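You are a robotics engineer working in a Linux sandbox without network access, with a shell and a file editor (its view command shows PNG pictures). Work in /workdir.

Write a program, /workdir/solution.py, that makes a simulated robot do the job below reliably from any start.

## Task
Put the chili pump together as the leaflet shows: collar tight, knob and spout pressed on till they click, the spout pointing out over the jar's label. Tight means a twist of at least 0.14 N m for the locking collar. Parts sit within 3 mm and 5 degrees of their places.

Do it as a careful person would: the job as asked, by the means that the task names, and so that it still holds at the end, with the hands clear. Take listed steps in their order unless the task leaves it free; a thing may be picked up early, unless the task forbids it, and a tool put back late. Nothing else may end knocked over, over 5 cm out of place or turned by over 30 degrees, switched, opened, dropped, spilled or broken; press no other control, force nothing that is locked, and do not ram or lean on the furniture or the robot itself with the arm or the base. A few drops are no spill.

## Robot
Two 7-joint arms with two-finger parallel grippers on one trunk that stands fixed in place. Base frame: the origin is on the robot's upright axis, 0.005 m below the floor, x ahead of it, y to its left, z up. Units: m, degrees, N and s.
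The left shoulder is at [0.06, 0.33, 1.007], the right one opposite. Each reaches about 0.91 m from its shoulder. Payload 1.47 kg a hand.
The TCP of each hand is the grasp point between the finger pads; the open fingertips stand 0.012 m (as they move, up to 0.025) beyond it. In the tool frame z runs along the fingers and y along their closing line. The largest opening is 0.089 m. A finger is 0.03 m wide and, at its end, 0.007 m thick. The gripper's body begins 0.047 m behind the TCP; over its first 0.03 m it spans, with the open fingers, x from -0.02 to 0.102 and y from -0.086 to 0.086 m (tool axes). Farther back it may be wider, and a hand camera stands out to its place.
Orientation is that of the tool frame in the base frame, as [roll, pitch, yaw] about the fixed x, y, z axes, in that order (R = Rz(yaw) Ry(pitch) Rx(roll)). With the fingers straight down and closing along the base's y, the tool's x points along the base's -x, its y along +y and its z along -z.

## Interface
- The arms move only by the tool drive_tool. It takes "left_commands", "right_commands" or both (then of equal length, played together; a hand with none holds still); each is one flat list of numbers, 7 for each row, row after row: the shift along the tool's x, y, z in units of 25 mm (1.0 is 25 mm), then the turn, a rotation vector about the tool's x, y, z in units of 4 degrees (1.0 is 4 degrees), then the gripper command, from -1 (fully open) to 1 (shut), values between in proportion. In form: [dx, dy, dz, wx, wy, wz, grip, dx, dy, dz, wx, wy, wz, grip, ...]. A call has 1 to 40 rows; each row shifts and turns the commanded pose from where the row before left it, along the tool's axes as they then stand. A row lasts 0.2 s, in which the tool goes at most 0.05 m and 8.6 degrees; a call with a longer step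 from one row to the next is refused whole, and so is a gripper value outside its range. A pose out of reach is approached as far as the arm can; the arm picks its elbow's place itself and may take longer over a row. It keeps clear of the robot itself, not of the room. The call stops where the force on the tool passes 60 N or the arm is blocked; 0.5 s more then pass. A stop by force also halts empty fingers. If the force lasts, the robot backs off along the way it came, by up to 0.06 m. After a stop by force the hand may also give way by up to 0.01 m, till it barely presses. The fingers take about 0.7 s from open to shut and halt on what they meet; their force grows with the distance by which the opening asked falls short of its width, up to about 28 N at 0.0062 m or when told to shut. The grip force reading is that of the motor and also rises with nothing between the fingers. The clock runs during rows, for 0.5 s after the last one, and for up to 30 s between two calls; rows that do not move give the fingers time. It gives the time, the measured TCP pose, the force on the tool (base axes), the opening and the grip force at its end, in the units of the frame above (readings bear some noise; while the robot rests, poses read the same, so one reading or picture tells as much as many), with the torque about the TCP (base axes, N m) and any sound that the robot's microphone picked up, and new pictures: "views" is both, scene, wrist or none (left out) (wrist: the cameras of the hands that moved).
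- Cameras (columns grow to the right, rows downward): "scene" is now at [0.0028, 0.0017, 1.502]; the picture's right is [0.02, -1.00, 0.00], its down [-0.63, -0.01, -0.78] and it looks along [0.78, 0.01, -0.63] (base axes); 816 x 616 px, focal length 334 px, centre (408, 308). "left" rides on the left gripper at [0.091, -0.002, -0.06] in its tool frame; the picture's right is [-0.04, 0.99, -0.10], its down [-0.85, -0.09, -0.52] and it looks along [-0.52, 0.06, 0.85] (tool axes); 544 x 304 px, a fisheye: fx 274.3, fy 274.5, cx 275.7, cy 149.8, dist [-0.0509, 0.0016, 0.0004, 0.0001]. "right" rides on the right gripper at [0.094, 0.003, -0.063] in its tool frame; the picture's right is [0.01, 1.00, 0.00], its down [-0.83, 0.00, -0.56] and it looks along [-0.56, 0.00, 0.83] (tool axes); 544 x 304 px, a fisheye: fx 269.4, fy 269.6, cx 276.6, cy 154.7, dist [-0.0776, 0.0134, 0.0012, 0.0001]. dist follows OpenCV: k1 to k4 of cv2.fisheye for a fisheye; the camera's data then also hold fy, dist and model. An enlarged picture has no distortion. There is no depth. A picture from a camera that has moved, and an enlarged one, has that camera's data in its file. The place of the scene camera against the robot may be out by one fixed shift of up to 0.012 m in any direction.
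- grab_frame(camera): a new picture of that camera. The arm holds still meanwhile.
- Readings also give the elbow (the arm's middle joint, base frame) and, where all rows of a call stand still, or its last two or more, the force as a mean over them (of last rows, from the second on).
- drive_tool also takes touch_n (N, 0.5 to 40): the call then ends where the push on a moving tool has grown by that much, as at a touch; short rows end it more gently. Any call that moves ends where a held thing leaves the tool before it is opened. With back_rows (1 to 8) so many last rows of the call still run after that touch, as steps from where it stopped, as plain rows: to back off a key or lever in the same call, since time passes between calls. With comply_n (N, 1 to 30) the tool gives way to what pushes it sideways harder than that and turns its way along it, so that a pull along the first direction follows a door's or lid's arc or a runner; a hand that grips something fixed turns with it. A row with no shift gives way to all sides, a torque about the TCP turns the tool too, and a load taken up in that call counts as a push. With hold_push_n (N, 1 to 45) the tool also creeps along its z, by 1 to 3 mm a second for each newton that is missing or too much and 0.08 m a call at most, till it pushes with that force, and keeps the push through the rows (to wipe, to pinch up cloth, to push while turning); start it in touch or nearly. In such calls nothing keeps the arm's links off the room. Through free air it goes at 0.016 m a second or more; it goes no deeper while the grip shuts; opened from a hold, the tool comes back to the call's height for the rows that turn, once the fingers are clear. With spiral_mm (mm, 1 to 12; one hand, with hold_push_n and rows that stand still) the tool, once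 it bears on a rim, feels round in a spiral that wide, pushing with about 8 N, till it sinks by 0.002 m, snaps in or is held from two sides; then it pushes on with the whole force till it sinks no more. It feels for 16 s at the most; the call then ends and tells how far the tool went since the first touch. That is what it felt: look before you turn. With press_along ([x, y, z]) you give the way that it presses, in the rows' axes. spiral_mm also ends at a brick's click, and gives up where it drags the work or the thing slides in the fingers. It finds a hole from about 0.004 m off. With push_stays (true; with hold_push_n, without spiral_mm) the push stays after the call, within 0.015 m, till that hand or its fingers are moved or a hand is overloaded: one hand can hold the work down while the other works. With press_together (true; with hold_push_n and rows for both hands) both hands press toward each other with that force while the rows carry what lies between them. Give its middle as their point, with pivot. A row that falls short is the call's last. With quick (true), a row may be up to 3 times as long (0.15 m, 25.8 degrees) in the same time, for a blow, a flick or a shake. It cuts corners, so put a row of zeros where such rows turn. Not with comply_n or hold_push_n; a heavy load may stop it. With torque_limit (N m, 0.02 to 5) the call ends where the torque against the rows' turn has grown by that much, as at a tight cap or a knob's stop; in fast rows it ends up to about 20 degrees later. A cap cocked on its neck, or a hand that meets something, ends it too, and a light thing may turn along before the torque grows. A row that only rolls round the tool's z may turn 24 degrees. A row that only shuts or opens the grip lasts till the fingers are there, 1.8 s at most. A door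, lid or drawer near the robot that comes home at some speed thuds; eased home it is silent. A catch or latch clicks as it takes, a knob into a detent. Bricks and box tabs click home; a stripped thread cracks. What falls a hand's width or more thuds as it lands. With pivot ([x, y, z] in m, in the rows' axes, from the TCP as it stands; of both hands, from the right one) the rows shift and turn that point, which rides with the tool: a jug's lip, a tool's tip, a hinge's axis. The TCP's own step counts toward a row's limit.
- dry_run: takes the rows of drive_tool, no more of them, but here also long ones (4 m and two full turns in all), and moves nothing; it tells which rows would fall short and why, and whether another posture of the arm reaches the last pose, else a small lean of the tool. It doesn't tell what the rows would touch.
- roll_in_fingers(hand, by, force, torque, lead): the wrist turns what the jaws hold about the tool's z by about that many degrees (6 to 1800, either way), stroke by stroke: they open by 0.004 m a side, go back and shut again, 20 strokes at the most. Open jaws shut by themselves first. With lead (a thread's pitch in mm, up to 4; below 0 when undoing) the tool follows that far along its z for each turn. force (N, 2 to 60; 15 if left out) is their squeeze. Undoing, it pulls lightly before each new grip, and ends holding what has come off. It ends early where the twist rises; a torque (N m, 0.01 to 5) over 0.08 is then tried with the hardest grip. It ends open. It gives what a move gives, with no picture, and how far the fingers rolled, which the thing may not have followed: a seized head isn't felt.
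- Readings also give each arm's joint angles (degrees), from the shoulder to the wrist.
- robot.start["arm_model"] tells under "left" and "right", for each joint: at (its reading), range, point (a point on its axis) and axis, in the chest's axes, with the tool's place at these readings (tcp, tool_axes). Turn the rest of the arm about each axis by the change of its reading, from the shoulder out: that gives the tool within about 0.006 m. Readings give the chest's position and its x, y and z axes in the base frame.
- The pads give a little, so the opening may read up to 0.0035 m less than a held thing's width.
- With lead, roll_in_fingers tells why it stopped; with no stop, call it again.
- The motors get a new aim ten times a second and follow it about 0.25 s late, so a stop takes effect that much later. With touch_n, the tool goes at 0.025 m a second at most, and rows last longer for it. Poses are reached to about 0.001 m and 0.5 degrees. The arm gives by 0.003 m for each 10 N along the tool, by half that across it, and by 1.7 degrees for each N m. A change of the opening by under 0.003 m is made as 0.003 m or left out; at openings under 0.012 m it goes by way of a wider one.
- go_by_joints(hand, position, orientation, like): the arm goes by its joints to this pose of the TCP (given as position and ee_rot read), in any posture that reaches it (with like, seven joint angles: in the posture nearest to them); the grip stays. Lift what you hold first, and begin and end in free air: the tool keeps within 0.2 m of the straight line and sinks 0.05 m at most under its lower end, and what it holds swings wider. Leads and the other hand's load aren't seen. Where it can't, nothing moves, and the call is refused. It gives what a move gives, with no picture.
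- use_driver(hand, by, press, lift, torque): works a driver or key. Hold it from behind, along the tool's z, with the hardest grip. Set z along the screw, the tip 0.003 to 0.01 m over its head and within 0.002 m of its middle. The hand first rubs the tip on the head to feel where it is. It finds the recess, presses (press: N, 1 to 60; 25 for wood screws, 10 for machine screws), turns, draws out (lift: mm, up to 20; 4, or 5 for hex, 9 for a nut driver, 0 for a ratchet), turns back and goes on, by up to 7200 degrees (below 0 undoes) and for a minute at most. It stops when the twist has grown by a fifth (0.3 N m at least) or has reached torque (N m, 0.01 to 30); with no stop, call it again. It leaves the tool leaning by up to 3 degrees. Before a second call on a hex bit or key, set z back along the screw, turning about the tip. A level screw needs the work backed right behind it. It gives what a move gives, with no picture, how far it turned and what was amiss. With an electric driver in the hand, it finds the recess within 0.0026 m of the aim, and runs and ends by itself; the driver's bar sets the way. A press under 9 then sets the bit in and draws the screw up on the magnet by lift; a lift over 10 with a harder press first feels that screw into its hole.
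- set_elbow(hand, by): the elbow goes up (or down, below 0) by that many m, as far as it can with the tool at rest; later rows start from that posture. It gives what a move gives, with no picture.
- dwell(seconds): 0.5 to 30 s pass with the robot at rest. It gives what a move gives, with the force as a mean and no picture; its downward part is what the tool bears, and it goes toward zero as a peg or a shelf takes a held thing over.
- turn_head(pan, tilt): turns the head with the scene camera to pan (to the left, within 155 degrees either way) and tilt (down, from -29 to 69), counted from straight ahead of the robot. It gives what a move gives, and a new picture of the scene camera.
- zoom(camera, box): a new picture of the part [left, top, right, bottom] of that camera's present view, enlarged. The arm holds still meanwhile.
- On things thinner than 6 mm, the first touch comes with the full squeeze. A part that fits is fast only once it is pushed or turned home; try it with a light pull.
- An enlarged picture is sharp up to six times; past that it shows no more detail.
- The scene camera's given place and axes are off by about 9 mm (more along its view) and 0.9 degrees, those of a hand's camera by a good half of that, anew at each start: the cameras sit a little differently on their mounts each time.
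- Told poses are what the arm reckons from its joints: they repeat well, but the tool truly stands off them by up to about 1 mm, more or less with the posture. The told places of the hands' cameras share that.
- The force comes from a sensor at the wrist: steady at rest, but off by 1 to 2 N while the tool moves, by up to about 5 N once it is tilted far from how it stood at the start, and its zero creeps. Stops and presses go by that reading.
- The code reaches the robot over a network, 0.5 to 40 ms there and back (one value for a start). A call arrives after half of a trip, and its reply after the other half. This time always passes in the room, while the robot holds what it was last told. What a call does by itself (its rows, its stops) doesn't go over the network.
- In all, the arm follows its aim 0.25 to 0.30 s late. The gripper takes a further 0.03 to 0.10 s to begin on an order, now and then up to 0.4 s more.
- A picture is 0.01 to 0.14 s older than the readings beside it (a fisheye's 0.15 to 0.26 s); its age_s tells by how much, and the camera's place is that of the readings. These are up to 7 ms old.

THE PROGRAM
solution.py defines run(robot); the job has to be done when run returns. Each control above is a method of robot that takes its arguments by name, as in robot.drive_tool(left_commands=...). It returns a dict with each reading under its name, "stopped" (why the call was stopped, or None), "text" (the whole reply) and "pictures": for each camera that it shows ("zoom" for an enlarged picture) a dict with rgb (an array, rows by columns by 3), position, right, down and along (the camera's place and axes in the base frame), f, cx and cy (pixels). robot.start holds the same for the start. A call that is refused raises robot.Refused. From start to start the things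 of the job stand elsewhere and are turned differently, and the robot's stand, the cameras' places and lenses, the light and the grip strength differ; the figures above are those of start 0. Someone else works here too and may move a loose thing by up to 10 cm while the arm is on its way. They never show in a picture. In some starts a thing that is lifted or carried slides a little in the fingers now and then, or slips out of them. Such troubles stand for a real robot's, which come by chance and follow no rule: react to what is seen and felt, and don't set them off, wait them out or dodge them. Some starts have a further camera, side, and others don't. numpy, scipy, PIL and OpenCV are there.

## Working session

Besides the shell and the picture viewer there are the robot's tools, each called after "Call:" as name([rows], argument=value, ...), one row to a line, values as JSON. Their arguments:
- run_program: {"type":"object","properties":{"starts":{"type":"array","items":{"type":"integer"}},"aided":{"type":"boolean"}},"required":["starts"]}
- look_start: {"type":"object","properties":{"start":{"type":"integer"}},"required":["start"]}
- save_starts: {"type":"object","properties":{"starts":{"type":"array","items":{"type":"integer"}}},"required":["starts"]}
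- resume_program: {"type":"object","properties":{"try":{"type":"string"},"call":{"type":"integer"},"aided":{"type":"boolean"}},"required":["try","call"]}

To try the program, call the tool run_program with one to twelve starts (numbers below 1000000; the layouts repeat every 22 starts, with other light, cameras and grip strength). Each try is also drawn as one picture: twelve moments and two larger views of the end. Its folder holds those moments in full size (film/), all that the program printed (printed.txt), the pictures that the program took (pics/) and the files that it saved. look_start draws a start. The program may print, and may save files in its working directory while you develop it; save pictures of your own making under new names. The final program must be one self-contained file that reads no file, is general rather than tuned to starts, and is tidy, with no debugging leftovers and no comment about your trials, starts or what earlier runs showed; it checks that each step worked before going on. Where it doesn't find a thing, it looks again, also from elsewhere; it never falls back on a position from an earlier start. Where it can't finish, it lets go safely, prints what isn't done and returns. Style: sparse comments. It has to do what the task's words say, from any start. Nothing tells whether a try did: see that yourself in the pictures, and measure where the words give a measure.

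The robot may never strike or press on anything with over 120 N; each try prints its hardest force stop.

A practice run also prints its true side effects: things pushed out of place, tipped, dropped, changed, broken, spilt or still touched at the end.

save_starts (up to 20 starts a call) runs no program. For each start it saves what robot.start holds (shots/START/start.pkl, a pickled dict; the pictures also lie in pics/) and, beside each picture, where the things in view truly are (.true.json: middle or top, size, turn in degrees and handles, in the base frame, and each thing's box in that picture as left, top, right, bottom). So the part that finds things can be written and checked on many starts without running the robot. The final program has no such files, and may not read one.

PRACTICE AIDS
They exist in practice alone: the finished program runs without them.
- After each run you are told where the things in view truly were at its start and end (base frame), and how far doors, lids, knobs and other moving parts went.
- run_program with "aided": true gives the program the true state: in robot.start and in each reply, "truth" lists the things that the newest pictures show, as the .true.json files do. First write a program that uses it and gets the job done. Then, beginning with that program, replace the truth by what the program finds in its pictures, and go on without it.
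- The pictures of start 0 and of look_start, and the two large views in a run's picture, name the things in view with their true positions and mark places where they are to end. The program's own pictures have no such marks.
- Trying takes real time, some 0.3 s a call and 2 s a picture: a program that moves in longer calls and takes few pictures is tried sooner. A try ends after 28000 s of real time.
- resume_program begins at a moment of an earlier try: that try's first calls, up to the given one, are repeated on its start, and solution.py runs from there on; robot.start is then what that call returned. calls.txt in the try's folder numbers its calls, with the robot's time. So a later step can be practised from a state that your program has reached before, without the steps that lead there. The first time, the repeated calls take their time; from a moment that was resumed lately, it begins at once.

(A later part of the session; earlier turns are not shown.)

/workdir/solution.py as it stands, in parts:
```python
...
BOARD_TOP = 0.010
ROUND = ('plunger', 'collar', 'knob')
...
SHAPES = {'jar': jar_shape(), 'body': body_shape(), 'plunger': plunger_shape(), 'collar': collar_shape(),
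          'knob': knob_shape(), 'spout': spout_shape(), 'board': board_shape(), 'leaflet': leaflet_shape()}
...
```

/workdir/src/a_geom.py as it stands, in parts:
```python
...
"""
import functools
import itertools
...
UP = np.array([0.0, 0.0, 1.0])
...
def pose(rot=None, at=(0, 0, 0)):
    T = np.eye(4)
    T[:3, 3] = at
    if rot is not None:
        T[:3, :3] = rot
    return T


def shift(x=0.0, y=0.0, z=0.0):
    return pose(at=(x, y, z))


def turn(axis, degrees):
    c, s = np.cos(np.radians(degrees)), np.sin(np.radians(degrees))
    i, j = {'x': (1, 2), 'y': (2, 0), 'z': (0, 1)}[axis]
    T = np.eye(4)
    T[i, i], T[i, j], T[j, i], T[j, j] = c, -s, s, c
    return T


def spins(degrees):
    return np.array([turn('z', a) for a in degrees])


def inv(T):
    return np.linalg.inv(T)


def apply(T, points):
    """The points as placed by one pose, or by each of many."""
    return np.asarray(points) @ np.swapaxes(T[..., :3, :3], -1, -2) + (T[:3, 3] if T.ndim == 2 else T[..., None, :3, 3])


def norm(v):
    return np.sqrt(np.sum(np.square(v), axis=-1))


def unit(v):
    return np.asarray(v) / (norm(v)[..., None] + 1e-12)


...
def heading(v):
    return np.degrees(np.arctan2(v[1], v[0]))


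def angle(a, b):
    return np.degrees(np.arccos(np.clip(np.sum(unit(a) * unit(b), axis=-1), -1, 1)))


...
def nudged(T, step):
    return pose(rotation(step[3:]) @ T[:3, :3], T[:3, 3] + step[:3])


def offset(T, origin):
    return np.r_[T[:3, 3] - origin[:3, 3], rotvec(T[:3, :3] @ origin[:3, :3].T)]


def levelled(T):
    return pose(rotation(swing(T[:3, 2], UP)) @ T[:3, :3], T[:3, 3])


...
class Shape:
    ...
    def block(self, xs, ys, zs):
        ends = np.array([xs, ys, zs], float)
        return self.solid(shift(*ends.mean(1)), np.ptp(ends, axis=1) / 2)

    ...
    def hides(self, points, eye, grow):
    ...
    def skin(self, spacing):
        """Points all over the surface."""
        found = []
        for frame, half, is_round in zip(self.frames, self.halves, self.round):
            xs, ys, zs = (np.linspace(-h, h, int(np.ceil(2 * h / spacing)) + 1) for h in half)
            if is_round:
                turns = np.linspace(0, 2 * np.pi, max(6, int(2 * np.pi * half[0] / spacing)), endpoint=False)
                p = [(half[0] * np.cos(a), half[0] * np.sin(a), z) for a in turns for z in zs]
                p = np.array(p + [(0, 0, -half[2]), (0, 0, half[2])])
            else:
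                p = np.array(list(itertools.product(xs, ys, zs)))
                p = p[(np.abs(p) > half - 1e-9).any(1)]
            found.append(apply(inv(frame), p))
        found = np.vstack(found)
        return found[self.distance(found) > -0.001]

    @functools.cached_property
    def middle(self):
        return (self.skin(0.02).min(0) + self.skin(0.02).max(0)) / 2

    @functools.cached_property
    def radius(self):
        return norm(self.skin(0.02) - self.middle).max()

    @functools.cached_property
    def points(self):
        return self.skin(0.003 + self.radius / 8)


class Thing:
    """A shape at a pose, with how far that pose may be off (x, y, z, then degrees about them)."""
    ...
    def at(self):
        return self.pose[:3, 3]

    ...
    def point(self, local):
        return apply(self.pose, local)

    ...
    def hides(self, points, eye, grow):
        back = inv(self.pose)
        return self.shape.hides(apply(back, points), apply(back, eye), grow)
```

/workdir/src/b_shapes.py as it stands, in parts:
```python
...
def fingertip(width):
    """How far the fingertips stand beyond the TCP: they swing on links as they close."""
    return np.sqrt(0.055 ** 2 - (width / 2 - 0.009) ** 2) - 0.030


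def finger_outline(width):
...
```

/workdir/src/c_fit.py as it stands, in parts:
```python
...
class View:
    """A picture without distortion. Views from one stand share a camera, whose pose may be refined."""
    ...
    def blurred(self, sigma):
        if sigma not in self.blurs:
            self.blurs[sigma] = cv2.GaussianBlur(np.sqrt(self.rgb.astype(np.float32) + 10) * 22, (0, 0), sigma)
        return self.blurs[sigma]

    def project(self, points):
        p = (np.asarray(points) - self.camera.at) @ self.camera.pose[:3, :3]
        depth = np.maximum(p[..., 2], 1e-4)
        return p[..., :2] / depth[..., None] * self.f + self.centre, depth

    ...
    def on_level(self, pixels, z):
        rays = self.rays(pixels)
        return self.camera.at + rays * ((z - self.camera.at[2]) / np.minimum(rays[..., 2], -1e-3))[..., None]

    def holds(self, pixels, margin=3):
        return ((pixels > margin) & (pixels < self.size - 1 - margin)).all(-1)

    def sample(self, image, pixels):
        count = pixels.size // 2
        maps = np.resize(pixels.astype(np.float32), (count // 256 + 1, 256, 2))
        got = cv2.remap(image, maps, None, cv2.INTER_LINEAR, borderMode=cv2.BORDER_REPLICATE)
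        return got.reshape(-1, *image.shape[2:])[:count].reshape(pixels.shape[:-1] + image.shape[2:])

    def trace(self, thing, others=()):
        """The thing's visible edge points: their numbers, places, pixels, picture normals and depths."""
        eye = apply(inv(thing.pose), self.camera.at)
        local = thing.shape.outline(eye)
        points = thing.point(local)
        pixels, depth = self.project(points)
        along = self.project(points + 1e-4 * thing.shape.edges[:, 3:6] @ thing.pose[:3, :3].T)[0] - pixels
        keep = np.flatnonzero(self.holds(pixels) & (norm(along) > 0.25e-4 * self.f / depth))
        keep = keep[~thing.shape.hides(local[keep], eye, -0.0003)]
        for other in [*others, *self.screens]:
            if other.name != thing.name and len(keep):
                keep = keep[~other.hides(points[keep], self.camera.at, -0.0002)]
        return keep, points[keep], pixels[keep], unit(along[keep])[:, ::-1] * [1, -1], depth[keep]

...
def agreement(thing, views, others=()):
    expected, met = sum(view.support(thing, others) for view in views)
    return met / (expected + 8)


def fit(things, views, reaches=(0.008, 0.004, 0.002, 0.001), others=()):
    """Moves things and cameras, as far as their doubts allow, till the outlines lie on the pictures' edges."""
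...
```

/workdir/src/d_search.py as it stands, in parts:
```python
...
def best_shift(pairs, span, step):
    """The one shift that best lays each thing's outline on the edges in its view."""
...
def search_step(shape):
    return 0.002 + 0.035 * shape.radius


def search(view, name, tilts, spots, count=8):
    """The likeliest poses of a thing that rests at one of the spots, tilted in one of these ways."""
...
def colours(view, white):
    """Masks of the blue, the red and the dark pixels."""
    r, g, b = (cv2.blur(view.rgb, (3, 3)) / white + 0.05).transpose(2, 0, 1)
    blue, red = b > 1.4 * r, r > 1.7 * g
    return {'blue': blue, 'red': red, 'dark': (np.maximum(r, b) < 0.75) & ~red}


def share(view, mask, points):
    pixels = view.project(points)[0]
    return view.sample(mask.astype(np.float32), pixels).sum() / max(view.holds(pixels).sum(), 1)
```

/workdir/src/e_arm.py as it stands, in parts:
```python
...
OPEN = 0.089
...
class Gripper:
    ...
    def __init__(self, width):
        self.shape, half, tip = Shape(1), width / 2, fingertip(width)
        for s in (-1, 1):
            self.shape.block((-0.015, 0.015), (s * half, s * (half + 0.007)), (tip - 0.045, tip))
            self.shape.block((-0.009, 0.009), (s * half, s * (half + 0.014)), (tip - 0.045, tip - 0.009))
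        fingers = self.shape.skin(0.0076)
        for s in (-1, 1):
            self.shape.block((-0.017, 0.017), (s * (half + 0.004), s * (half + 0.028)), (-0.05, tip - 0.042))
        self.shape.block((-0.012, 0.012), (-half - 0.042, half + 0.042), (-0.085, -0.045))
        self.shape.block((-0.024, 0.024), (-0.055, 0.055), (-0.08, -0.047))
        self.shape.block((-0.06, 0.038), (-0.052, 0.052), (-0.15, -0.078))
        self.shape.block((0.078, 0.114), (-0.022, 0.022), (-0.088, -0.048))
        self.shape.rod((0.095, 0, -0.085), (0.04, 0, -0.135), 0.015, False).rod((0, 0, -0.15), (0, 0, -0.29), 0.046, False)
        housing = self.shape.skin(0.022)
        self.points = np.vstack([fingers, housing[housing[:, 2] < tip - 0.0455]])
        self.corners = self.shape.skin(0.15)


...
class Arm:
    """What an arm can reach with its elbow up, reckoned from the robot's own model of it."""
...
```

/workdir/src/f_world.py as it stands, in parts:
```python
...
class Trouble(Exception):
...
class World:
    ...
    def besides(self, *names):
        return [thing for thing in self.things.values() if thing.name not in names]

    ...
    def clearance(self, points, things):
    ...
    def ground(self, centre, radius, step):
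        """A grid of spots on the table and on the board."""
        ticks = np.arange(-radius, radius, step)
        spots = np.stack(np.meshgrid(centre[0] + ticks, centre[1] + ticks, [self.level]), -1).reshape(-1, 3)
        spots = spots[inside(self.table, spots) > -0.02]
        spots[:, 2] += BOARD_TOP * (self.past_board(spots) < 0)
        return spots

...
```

```bash
cd /workdir && python - <<'E'
s=open('src/e_arm.py').read()
s=s.replace('''        self.shape.block((0.078, 0.114)''','''        self.screen = copy.copy(self.shape)
        self.shape.block((0.078, 0.114)''')
open('src/e_arm.py','w').write(s)
s=open('src/a_geom.py').read().replace('import functools','import copy\nimport functools'); open('src/a_geom.py','w').write(s)
E
cat > src/h_rig.py <<'E'


# ---------------------------------------------------------------- talking to the robot

def camera_pose(picture):
    left, _, right = np.linalg.svd(np.transpose([picture['right'], picture['down'], picture['along']]))
    return pose(left @ right, picture['position'])


def straight(start, goal, length=0.005, degrees=2):
    change = offset(goal, start)
    steps = int(max(norm(change[:3]) / length, np.degrees(norm(change[3:])) / degrees)) + 1
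    return [nudged(start, change * k / steps) for k in range(steps + 1)]


class Rig:
    def __init__(self, robot):
        self.robot, self.state = robot, dict(robot.start)
        self.arms = [Arm(name, robot.start) for name in ('left', 'right')]
        self.grips = {arm: -1.0 for arm in self.arms}
        self.lenses = {name: robot.start['pictures'][name] for name in ('scene', 'left', 'right')}
        self.mounts = {arm.name: inv(self.tool(arm)) @ camera_pose(self.lenses[arm.name]) for arm in self.arms}
        self.corrections = {name: np.eye(4) for name in self.lenses}
        self.clicks = 0

    def call(self, control, **arguments):
        try:
            reply = getattr(self.robot, control)(**arguments)
        except self.robot.Refused as refusal:
            raise Trouble(f'{control} was refused: {refusal}')
        self.state.update(reply)
        self.clicks += 'click' in str(reply.get('sound', ''))
        return reply

    def reading(self, arm, what):
        return np.array(self.state[f'{arm.name}_{what}'])

    def tool(self, arm):
        return pose(Rotation.from_euler('xyz', self.reading(arm, 'ee_rot'), degrees=True).as_matrix(),
                    self.reading(arm, 'position'))

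    def width(self, arm):
        return float(self.reading(arm, 'gripper_width'))

    def gripper(self, arm):
        return gripper(round(self.width(arm) * 1000))

    def links(self, arm):
        return arm.links(self.tool(arm), self.reading(arm, 'elbow'))

    def rows(self, arm, steps, **options):
        """Plays steps (shift, then rotation vector, in the tool's axes); tells why it stopped, if it did."""
        rows = [[*step[:3] / 0.025, *np.degrees(step[3:]) / 4, self.grips[arm]] for step in steps]
        for first in range(0, len(rows), 40):
            commands = {f'{arm.name}_commands': np.ravel(rows[first:first + 40]).tolist()}
            stopped = self.call('drive_tool', **commands, **options)['stopped']
            if stopped:
                return stopped

    def drive(self, arm, tools, **options):
        steps = [offset(inv(a) @ b, np.eye(4)) for a, b in zip(tools, tools[1:])]
        return self.rows(arm, [*steps, np.zeros(6)], **options)

    def move(self, arm, goal):
        stopped = self.drive(arm, straight(self.tool(arm), goal, 0.012, 5))
        if stopped or norm(self.tool(arm)[:3, 3] - goal[:3, 3]) > 0.006:
            raise Trouble(stopped or 'the hand fell short')

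    def creep(self, arm, goal, force):
        """Goes slowly toward the goal till something resists with that force; tells the distance left."""
        left = np.inf
        for _ in range(6):
            stopped = self.drive(arm, straight(self.tool(arm), goal, 0.003), touch_n=force)
            before, left = left, norm(self.tool(arm)[:3, 3] - goal[:3, 3])
            if not stopped or before - left < 0.001:
                break
        return left

    def downward(self, arm):
        return -self.tool(arm)[2, :3]

    def grip(self, arm, width):
        self.grips[arm] = float(np.clip(1 - 2 * width / OPEN, -1, 1))
        self.rows(arm, np.zeros((2, 6)))

    def turn_head(self, point):
        toward = point - self.lenses['scene']['position']
        reply = self.call('turn_head', pan=float(heading(toward)), tilt=float(min(angle(toward, UP) - 90, 69)))
        self.lenses['scene'] = reply['pictures']['scene']

    def camera(self, name):
        for arm in self.arms:
            if arm.name == name:
                return self.tool(arm) @ self.mounts[name] @ self.corrections[name]
        return camera_pose(self.lenses[name]) @ self.corrections[name]

    def view(self, name, picture):
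        camera = Thing(name, None, camera_pose(picture) @ self.corrections[name], (0.0002,) * 3 + (0.12,) * 3)
        view = View(picture, camera)
        for arm in self.arms:
            view.screens += [Thing('gripper', self.gripper(arm).screen, self.tool(arm)), self.links(arm)]
        return view

    def overview(self):
        return self.view('scene', self.call('grab_frame', camera='scene')['pictures']['scene'])

    def zoom(self, name, point, radius):
        """An enlarged view around a point, or None if that camera does not face it."""
        lens, local = self.lenses[name], apply(inv(self.camera(name)), point)
        if local[2] < 0.02:
            return None
        size = np.array(lens['rgb'].shape[1::-1])
        half = max(radius / local[2], 50 / lens['f']) * (np.ones(2) if 'dist' in lens else size / size[1])
        flat = local[:2] / local[2] + half * np.array([(0, 0), (-1, -1), (1, -1), (1, 1), (-1, 1)])
        if 'dist' in lens:
            flat = cv2.fisheye.distortPoints(flat[None], np.eye(3), np.array(lens['dist'], float))[0]
        middle, *corners = flat * [lens['f'], lens.get('fy', lens['f'])] + [lens['cx'], lens['cy']]
        if (middle < 5).any() or (middle > size - 5).any():
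            return None
        low, high = np.sort(corners, axis=0)[1:3]
        span = np.minimum(high - low, size)
        low = np.clip(low, 0, size - span)
        return self.view(name, self.call('zoom', camera=name, box=np.r_[low, low + span].round(1).tolist())['pictures']['zoom'])

    def shoot(self, point, radius):
        return [view for view in (self.zoom(name, point, radius) for name in self.lenses) if view]
E
cat > src/i_eyes.py <<'E'


# ---------------------------------------------------------------- finding things

SURE, LIKELY = 0.58, 0.45  # shares of a thing's edges that must show
LABEL = np.array(list(itertools.product(np.linspace(-0.035, 0.035, 9), [-0.071], np.linspace(0.05, 0.09, 6))))


def rests(name, usual):
    """The ways in which a thing may be tilted as it lies."""
    if usual:
        return ON_ITS_SIDE if name == 'spout' else [np.eye(4)]
    if name in ROUND:
        return [turn('y', a) for a in ((25, 75, 90, 105) if name == 'plunger' else (22, 90, 160, 180))]
    if name == 'spout':
        return [np.eye(4)] + [turn('y', b) @ turn('z', a) for a in (-20, 20) for b in (-115, -80, 80, 115)]
    if name == 'body':
        return [turn(axis, s * a) for axis in 'xy' for s in (-1, 1) for a in (20, 42, 62, 82, 103, 125, 148)]
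    return []


def doubt_of(name):
    return (0.006, 0.006, 0.004, *(0.3 if name in ('jar', 'board', 'leaflet') else 10,) * 2, 8)


def trial(thing, views, others, reaches):
    """Fits a guess without keeping any change to the cameras; tells how well it shows."""
    stands = [view.camera.pose for view in views]
    fit([thing], views, reaches, others)
    score = agreement(thing, views, others)
    for view, stand in zip(views, stands):
        view.camera.pose = stand
    return score


class Eyes:
    def __init__(self, rig, world):
        self.rig, self.world = rig, world
        self.whites = {}

    def calibrate_hand(self, arm):
        """Finds how a hand's camera truly sits, from how it sees its own fingers."""
        rig, views = self.rig, []
        for width, sides in ((0.02, [0]), (0.055, [-1, 1]), (OPEN, [-1, 1])):
            rig.grip(arm, width)
            width, tool = rig.width(arm), rig.tool(arm)
            for side in sides:
                view = rig.zoom(arm.name, apply(tool, (0, side * (width / 2 + 0.004), fingertip(width) - 0.016)), 0.034)
                view.marks, view.screens = [Thing('fingers', finger_outline(width), np.eye(4))], []
                views.append(view)
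        camera = Thing(arm.name, None, rig.mounts[arm.name], (0.006,) * 3 + (0.6,) * 3)
        for view in views:
            view.camera = camera
        camera.pose = shift(*-best_shift([(view, view.marks[0]) for view in views], 0.015, 0.001)) @ camera.pose
        fit([], views, (0.0015, 0.001, 0.0006, 0.0004, 0.0003))
        if np.mean([agreement(view.marks[0], [view]) for view in views]) < LIKELY:
            return False
        rig.corrections[arm.name] = inv(rig.mounts[arm.name]) @ camera.pose
        return True

    def find_board(self):
        """The blue board's known size also tells how high the table is."""
        view = self.rig.overview()
        width, height = view.size
        white = np.median(view.rgb[height // 4:height // 2, width // 3:2 * width // 3].reshape(-1, 3), axis=0)
        blue = cv2.morphologyEx(colours(view, white)['blue'].astype(np.uint8), cv2.MORPH_OPEN, np.ones((3, 3)))
        _, labels, stats, _ = cv2.connectedComponentsWithStats(blue)
        for label in 1 + np.argsort(-stats[1:, cv2.CC_STAT_AREA])[:8]:
            flat = view.on_level(np.argwhere(labels == label)[:, ::-1], view.camera.at[2] - 1) - view.camera.at
            centre, sides, yaw = cv2.minAreaRect(flat[:, :2].astype(np.float32))
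            toward = np.r_[centre, -1] * 2 * BOARD_HALF[0] / max(*sides, 1e-6)
            if 0.55 * max(sides) < min(sides) < 0.9 * max(sides) and 0.6 < norm(toward) < 1.4:
                views = [self.rig.zoom('scene', view.camera.at + toward, 0.2)]
                T = shift(*view.camera.at + toward - BOARD_TOP * UP) @ turn('z', yaw + 90 * (sides[1] > sides[0]))
                boards = [Thing('board', SHAPES['board'], T @ spin, (0.03, 0.03, 0.03, 0.1, 0.1, 8)) for spin in spins((0, 180))]
                scores = [trial(board, views, (), (0.015, 0.008, 0.004, 0.002, 0.001)) for board in boards]
                if max(scores) > LIKELY:
                    self.world.things['board'] = boards[np.argmax(scores)]
                    return True
        return False

    def find_table(self):
        """The table is the plain stretch around the board. The hands stay over it, or close to the robot."""
        world, view, board = self.world, self.rig.overview(), self.world.things['board']
        spots = np.stack(np.meshgrid(np.arange(0.2, 1.2, 0.004), np.arange(-1.1, 1.1, 0.004), [board.at[2]]), -1)[:, :, 0]
        pixels = view.project(spots)[0]
        rough = cv2.morphologyEx(view.sample(view.blurred(1.2), pixels), cv2.MORPH_GRADIENT, np.ones((3, 3))).max(-1)
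        around = norm(spots - board.at - 0.2 * unit(board.at * [1, 1, 0])) < 0.3
        plain = (rough < 3 + 2 * np.percentile(rough[around], 30)) & view.holds(pixels)
        labels = cv2.connectedComponents(cv2.morphologyEx(plain.astype(np.uint8), cv2.MORPH_OPEN, np.ones((5, 5))), connectivity=4)[1]
        top = spots[labels == 1 + np.bincount(labels[around], minlength=2)[1:].argmax()][:, :2]
        top = np.vstack([top, board.point(board.shape.points)[:, :2]])
        own = [arm.shoulder[:2] * [1, 1.35] + (x, 0) for arm in self.rig.arms for x in (-0.2, 0.35)]
        world.level, world.table, world.room = board.at[2], ConvexHull(top).equations, ConvexHull(np.vstack([top, own])).equations

    def survey(self):
        """Finds the big things by the head's camera, then brings that camera into line with those of the hands."""
        rig, world = self.rig, self.world
        self.find_table()
        board, wide = world.things['board'], rig.overview()
        for name in ('leaflet', 'jar'):
            score, thing = self.best_guess(name, [wide], rests(name, True), board.at, 0.8)
            if score > LIKELY:
                world.things[name] = thing
        things = list(world.things.values())
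        views = rig.shoot((board.at + world.things.get('jar', board).middle) / 2, 0.3)
        scene, *hands = views
        error = best_shift([(view, thing) for view in hands for thing in things if thing.name != 'leaflet'], 0.056, 0.004)
        for item in [*things, scene.camera]:
            item.pose = shift(*error) @ item.pose
            item.doubt = (0.02,) * 3 + (2,) * 3 if item is scene.camera else (0.02, 0.02, 0.02, 0.1, 0.1, 5)
        fit(things, views, (0.012, 0.008, 0.005, 0.003, 0.002, 0.0015, 0.001))
        rig.corrections['scene'] = inv(camera_pose(rig.lenses['scene'])) @ scene.camera.pose
        self.find_table()
        for view in views:
            pixels = view.project(world.ground(board.at, 0.5, 0.02))[0]
            self.whites[view.camera.name] = np.median(view.sample(view.rgb, pixels[view.holds(pixels)]), axis=0)
        return agreement(board, views, things) > LIKELY

    def tint(self, thing, views):
        """How far the knob is red and the collar dark where they are thought to be."""
        colour = {'knob': 'red', 'collar': 'dark'}.get(thing.name)
        if not colour:
            return 1
        points = thing.point(thing.shape.middle + 0.6 * (thing.shape.points - thing.shape.middle))
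        seen = []
        for view in views:
            pixels = view.project(view.visible(points, self.world.besides(thing.name)))[0]
            seen += list(view.sample(colours(view, self.whites.get(view.camera.name, 128))[colour].astype(np.float32), pixels))
        return min(1, 2 * np.sum(seen) / (len(seen) + 1))

    def score(self, thing, views):
        others = self.world.besides(thing.name)
        score = trial(thing, views, others, search_step(thing.shape) * np.array([1.5, 1, 0.5, 0.25]))
        solid = [other for other in others if other.name in ('jar', 'board', 'leaflet', *self.world.fitted)]
        sunk = -self.world.clearance(thing.point(thing.shape.points), solid).min() if self.whites else 0
        return score * self.tint(thing, views) * np.clip(1.5 - sunk / 0.012, 0, 1)

    def best_guess(self, name, views, tilts, centre, radius, height=None):
        world, best = self.world, (0, None)
        spots = world.ground(centre, radius, search_step(SHAPES[name]))
        if height is not None:
            spots[:, 2] = height
        for view in views:
            lift = 0.4 * SHAPES[name].radius * UP
            for T in search(view, name, tilts, view.visible(spots + lift, world.besides(name, 'board')) - lift):
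                thing = Thing(name, SHAPES[name], T, doubt_of(name))
                best = max(best, (self.score(thing, views), thing), key=lambda guess: guess[0])
            if best[0] > SURE:
                break
        return best

    def close_views(self, thing):
        return self.rig.shoot(thing.middle, max(0.05, 1.15 * thing.shape.radius))

    def check(self, thing):
        """Takes a fresh, close look at a thing and refines its pose; tells how well it shows."""
        views, others = self.close_views(thing), self.world.besides(thing.name)
        thing.doubt, thing.doubt_axes = doubt_of(thing.name), np.eye(3)
        score = trial(thing, views, others, (0.005, 0.003, 0.0015, 0.0008, 0.0005))
        if angle(thing.pose[:3, 2], UP) < 2:
            thing.pose = shift(*thing.middle) @ pose(levelled(thing.pose)[:3, :3]) @ shift(*-thing.shape.middle)
        return score * self.tint(thing, views)

    def confirm(self, name):
        """Whether a thing is still where it was last seen."""
        thing = copy.copy(self.world.things.get(name))
        if thing and self.check(thing) > SURE:
            self.world.things[name] = thing
            return True
        return False

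    def seek(self, name, centre, radius, usual, height=None):
        """Searches fresh pictures around a point; gives the score and the best guess."""
        score, thing = self.best_guess(name, self.rig.shoot(centre, radius), rests(name, usual), centre, 1.4 * radius, height)
        return (self.check(thing), thing) if score > 0.35 else (0, None)

    def read_label(self):
        """Turns the jar's frame so that its -y side has the label; tells whether that could be seen."""
        jar, votes = self.world.things['jar'], 0
        for view, side in itertools.product(self.close_views(jar), (1, -1)):
            points = view.visible(jar.point(LABEL * [1, side, 1]), self.world.things.values())
            if len(points) > 15:
                red = view.sample(colours(view, self.whites.get(view.camera.name, 128))['red'].astype(np.float32), view.project(points)[0])
                facing = unit(view.camera.at - points[0]) @ jar.pose[:3, 1] * -side
                votes += side * facing * len(points) / len(LABEL) * (min(red.mean(), 0.45) / 0.15 - 1)
        if votes < 0:
            jar.pose = jar.pose @ turn('z', 180)
        return abs(votes) > 0.3
E
python - <<'E'
s=open('/workdir/src/c_fit.py').read()
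s=s.replace('''    def trace(self, thing''','''    def visible(self, points, things):
        points = points[self.holds(self.project(points)[0])]
        for thing in [*things, *self.screens]:
            points = points[~thing.hides(points, self.camera.at, -0.0002)]
        return points

    def trace(self, thing''')
open('/workdir/src/c_fit.py','w').write(s)
s=open('/workdir/src/a_geom.py').read()
s=s.replace('''        back = inv(self.pose)
        return self.shape.hides(apply(back, points), apply(back, eye), grow)
''','''        back = inv(self.pose)
        hidden = norm(np.cross(unit(points - eye), self.middle - eye)) < 1.1 * self.shape.radius
        if hidden.any():
            hidden[hidden] = self.shape.hides(apply(back, points[hidden]), apply(back, eye), grow)
        return hidden
''')
s=s.replace("(self.skin(0.02).min(0) + self.skin(0.02).max(0)) / 2","(self.hull.min(0) + self.hull.max(0)) / 2").replace("norm(self.skin(0.02) - self.middle)","norm(self.hull - self.middle)")
s=s.replace('''    @functools.cached_property
    def middle''','''    @functools.cached_property
    def hull(self):
        return self.skin(1)

    @functools.cached_property
    def middle''')
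s=s.replace("max(6, int(2 * np.pi * half[0] / spacing))","max(8, int(2 * np.pi * half[0] / spacing))")
open('/workdir/src/a_geom.py','w').write(s)
s=open('/workdir/src/d_search.py').read(); s=s[:s.index('\n\ndef share')]; open('/workdir/src/d_search.py','w').write(s)
E
grep -rhi "sound" runs/*/printed.txt | head -3 | cut -c1-400
```

```text
(no output)
```

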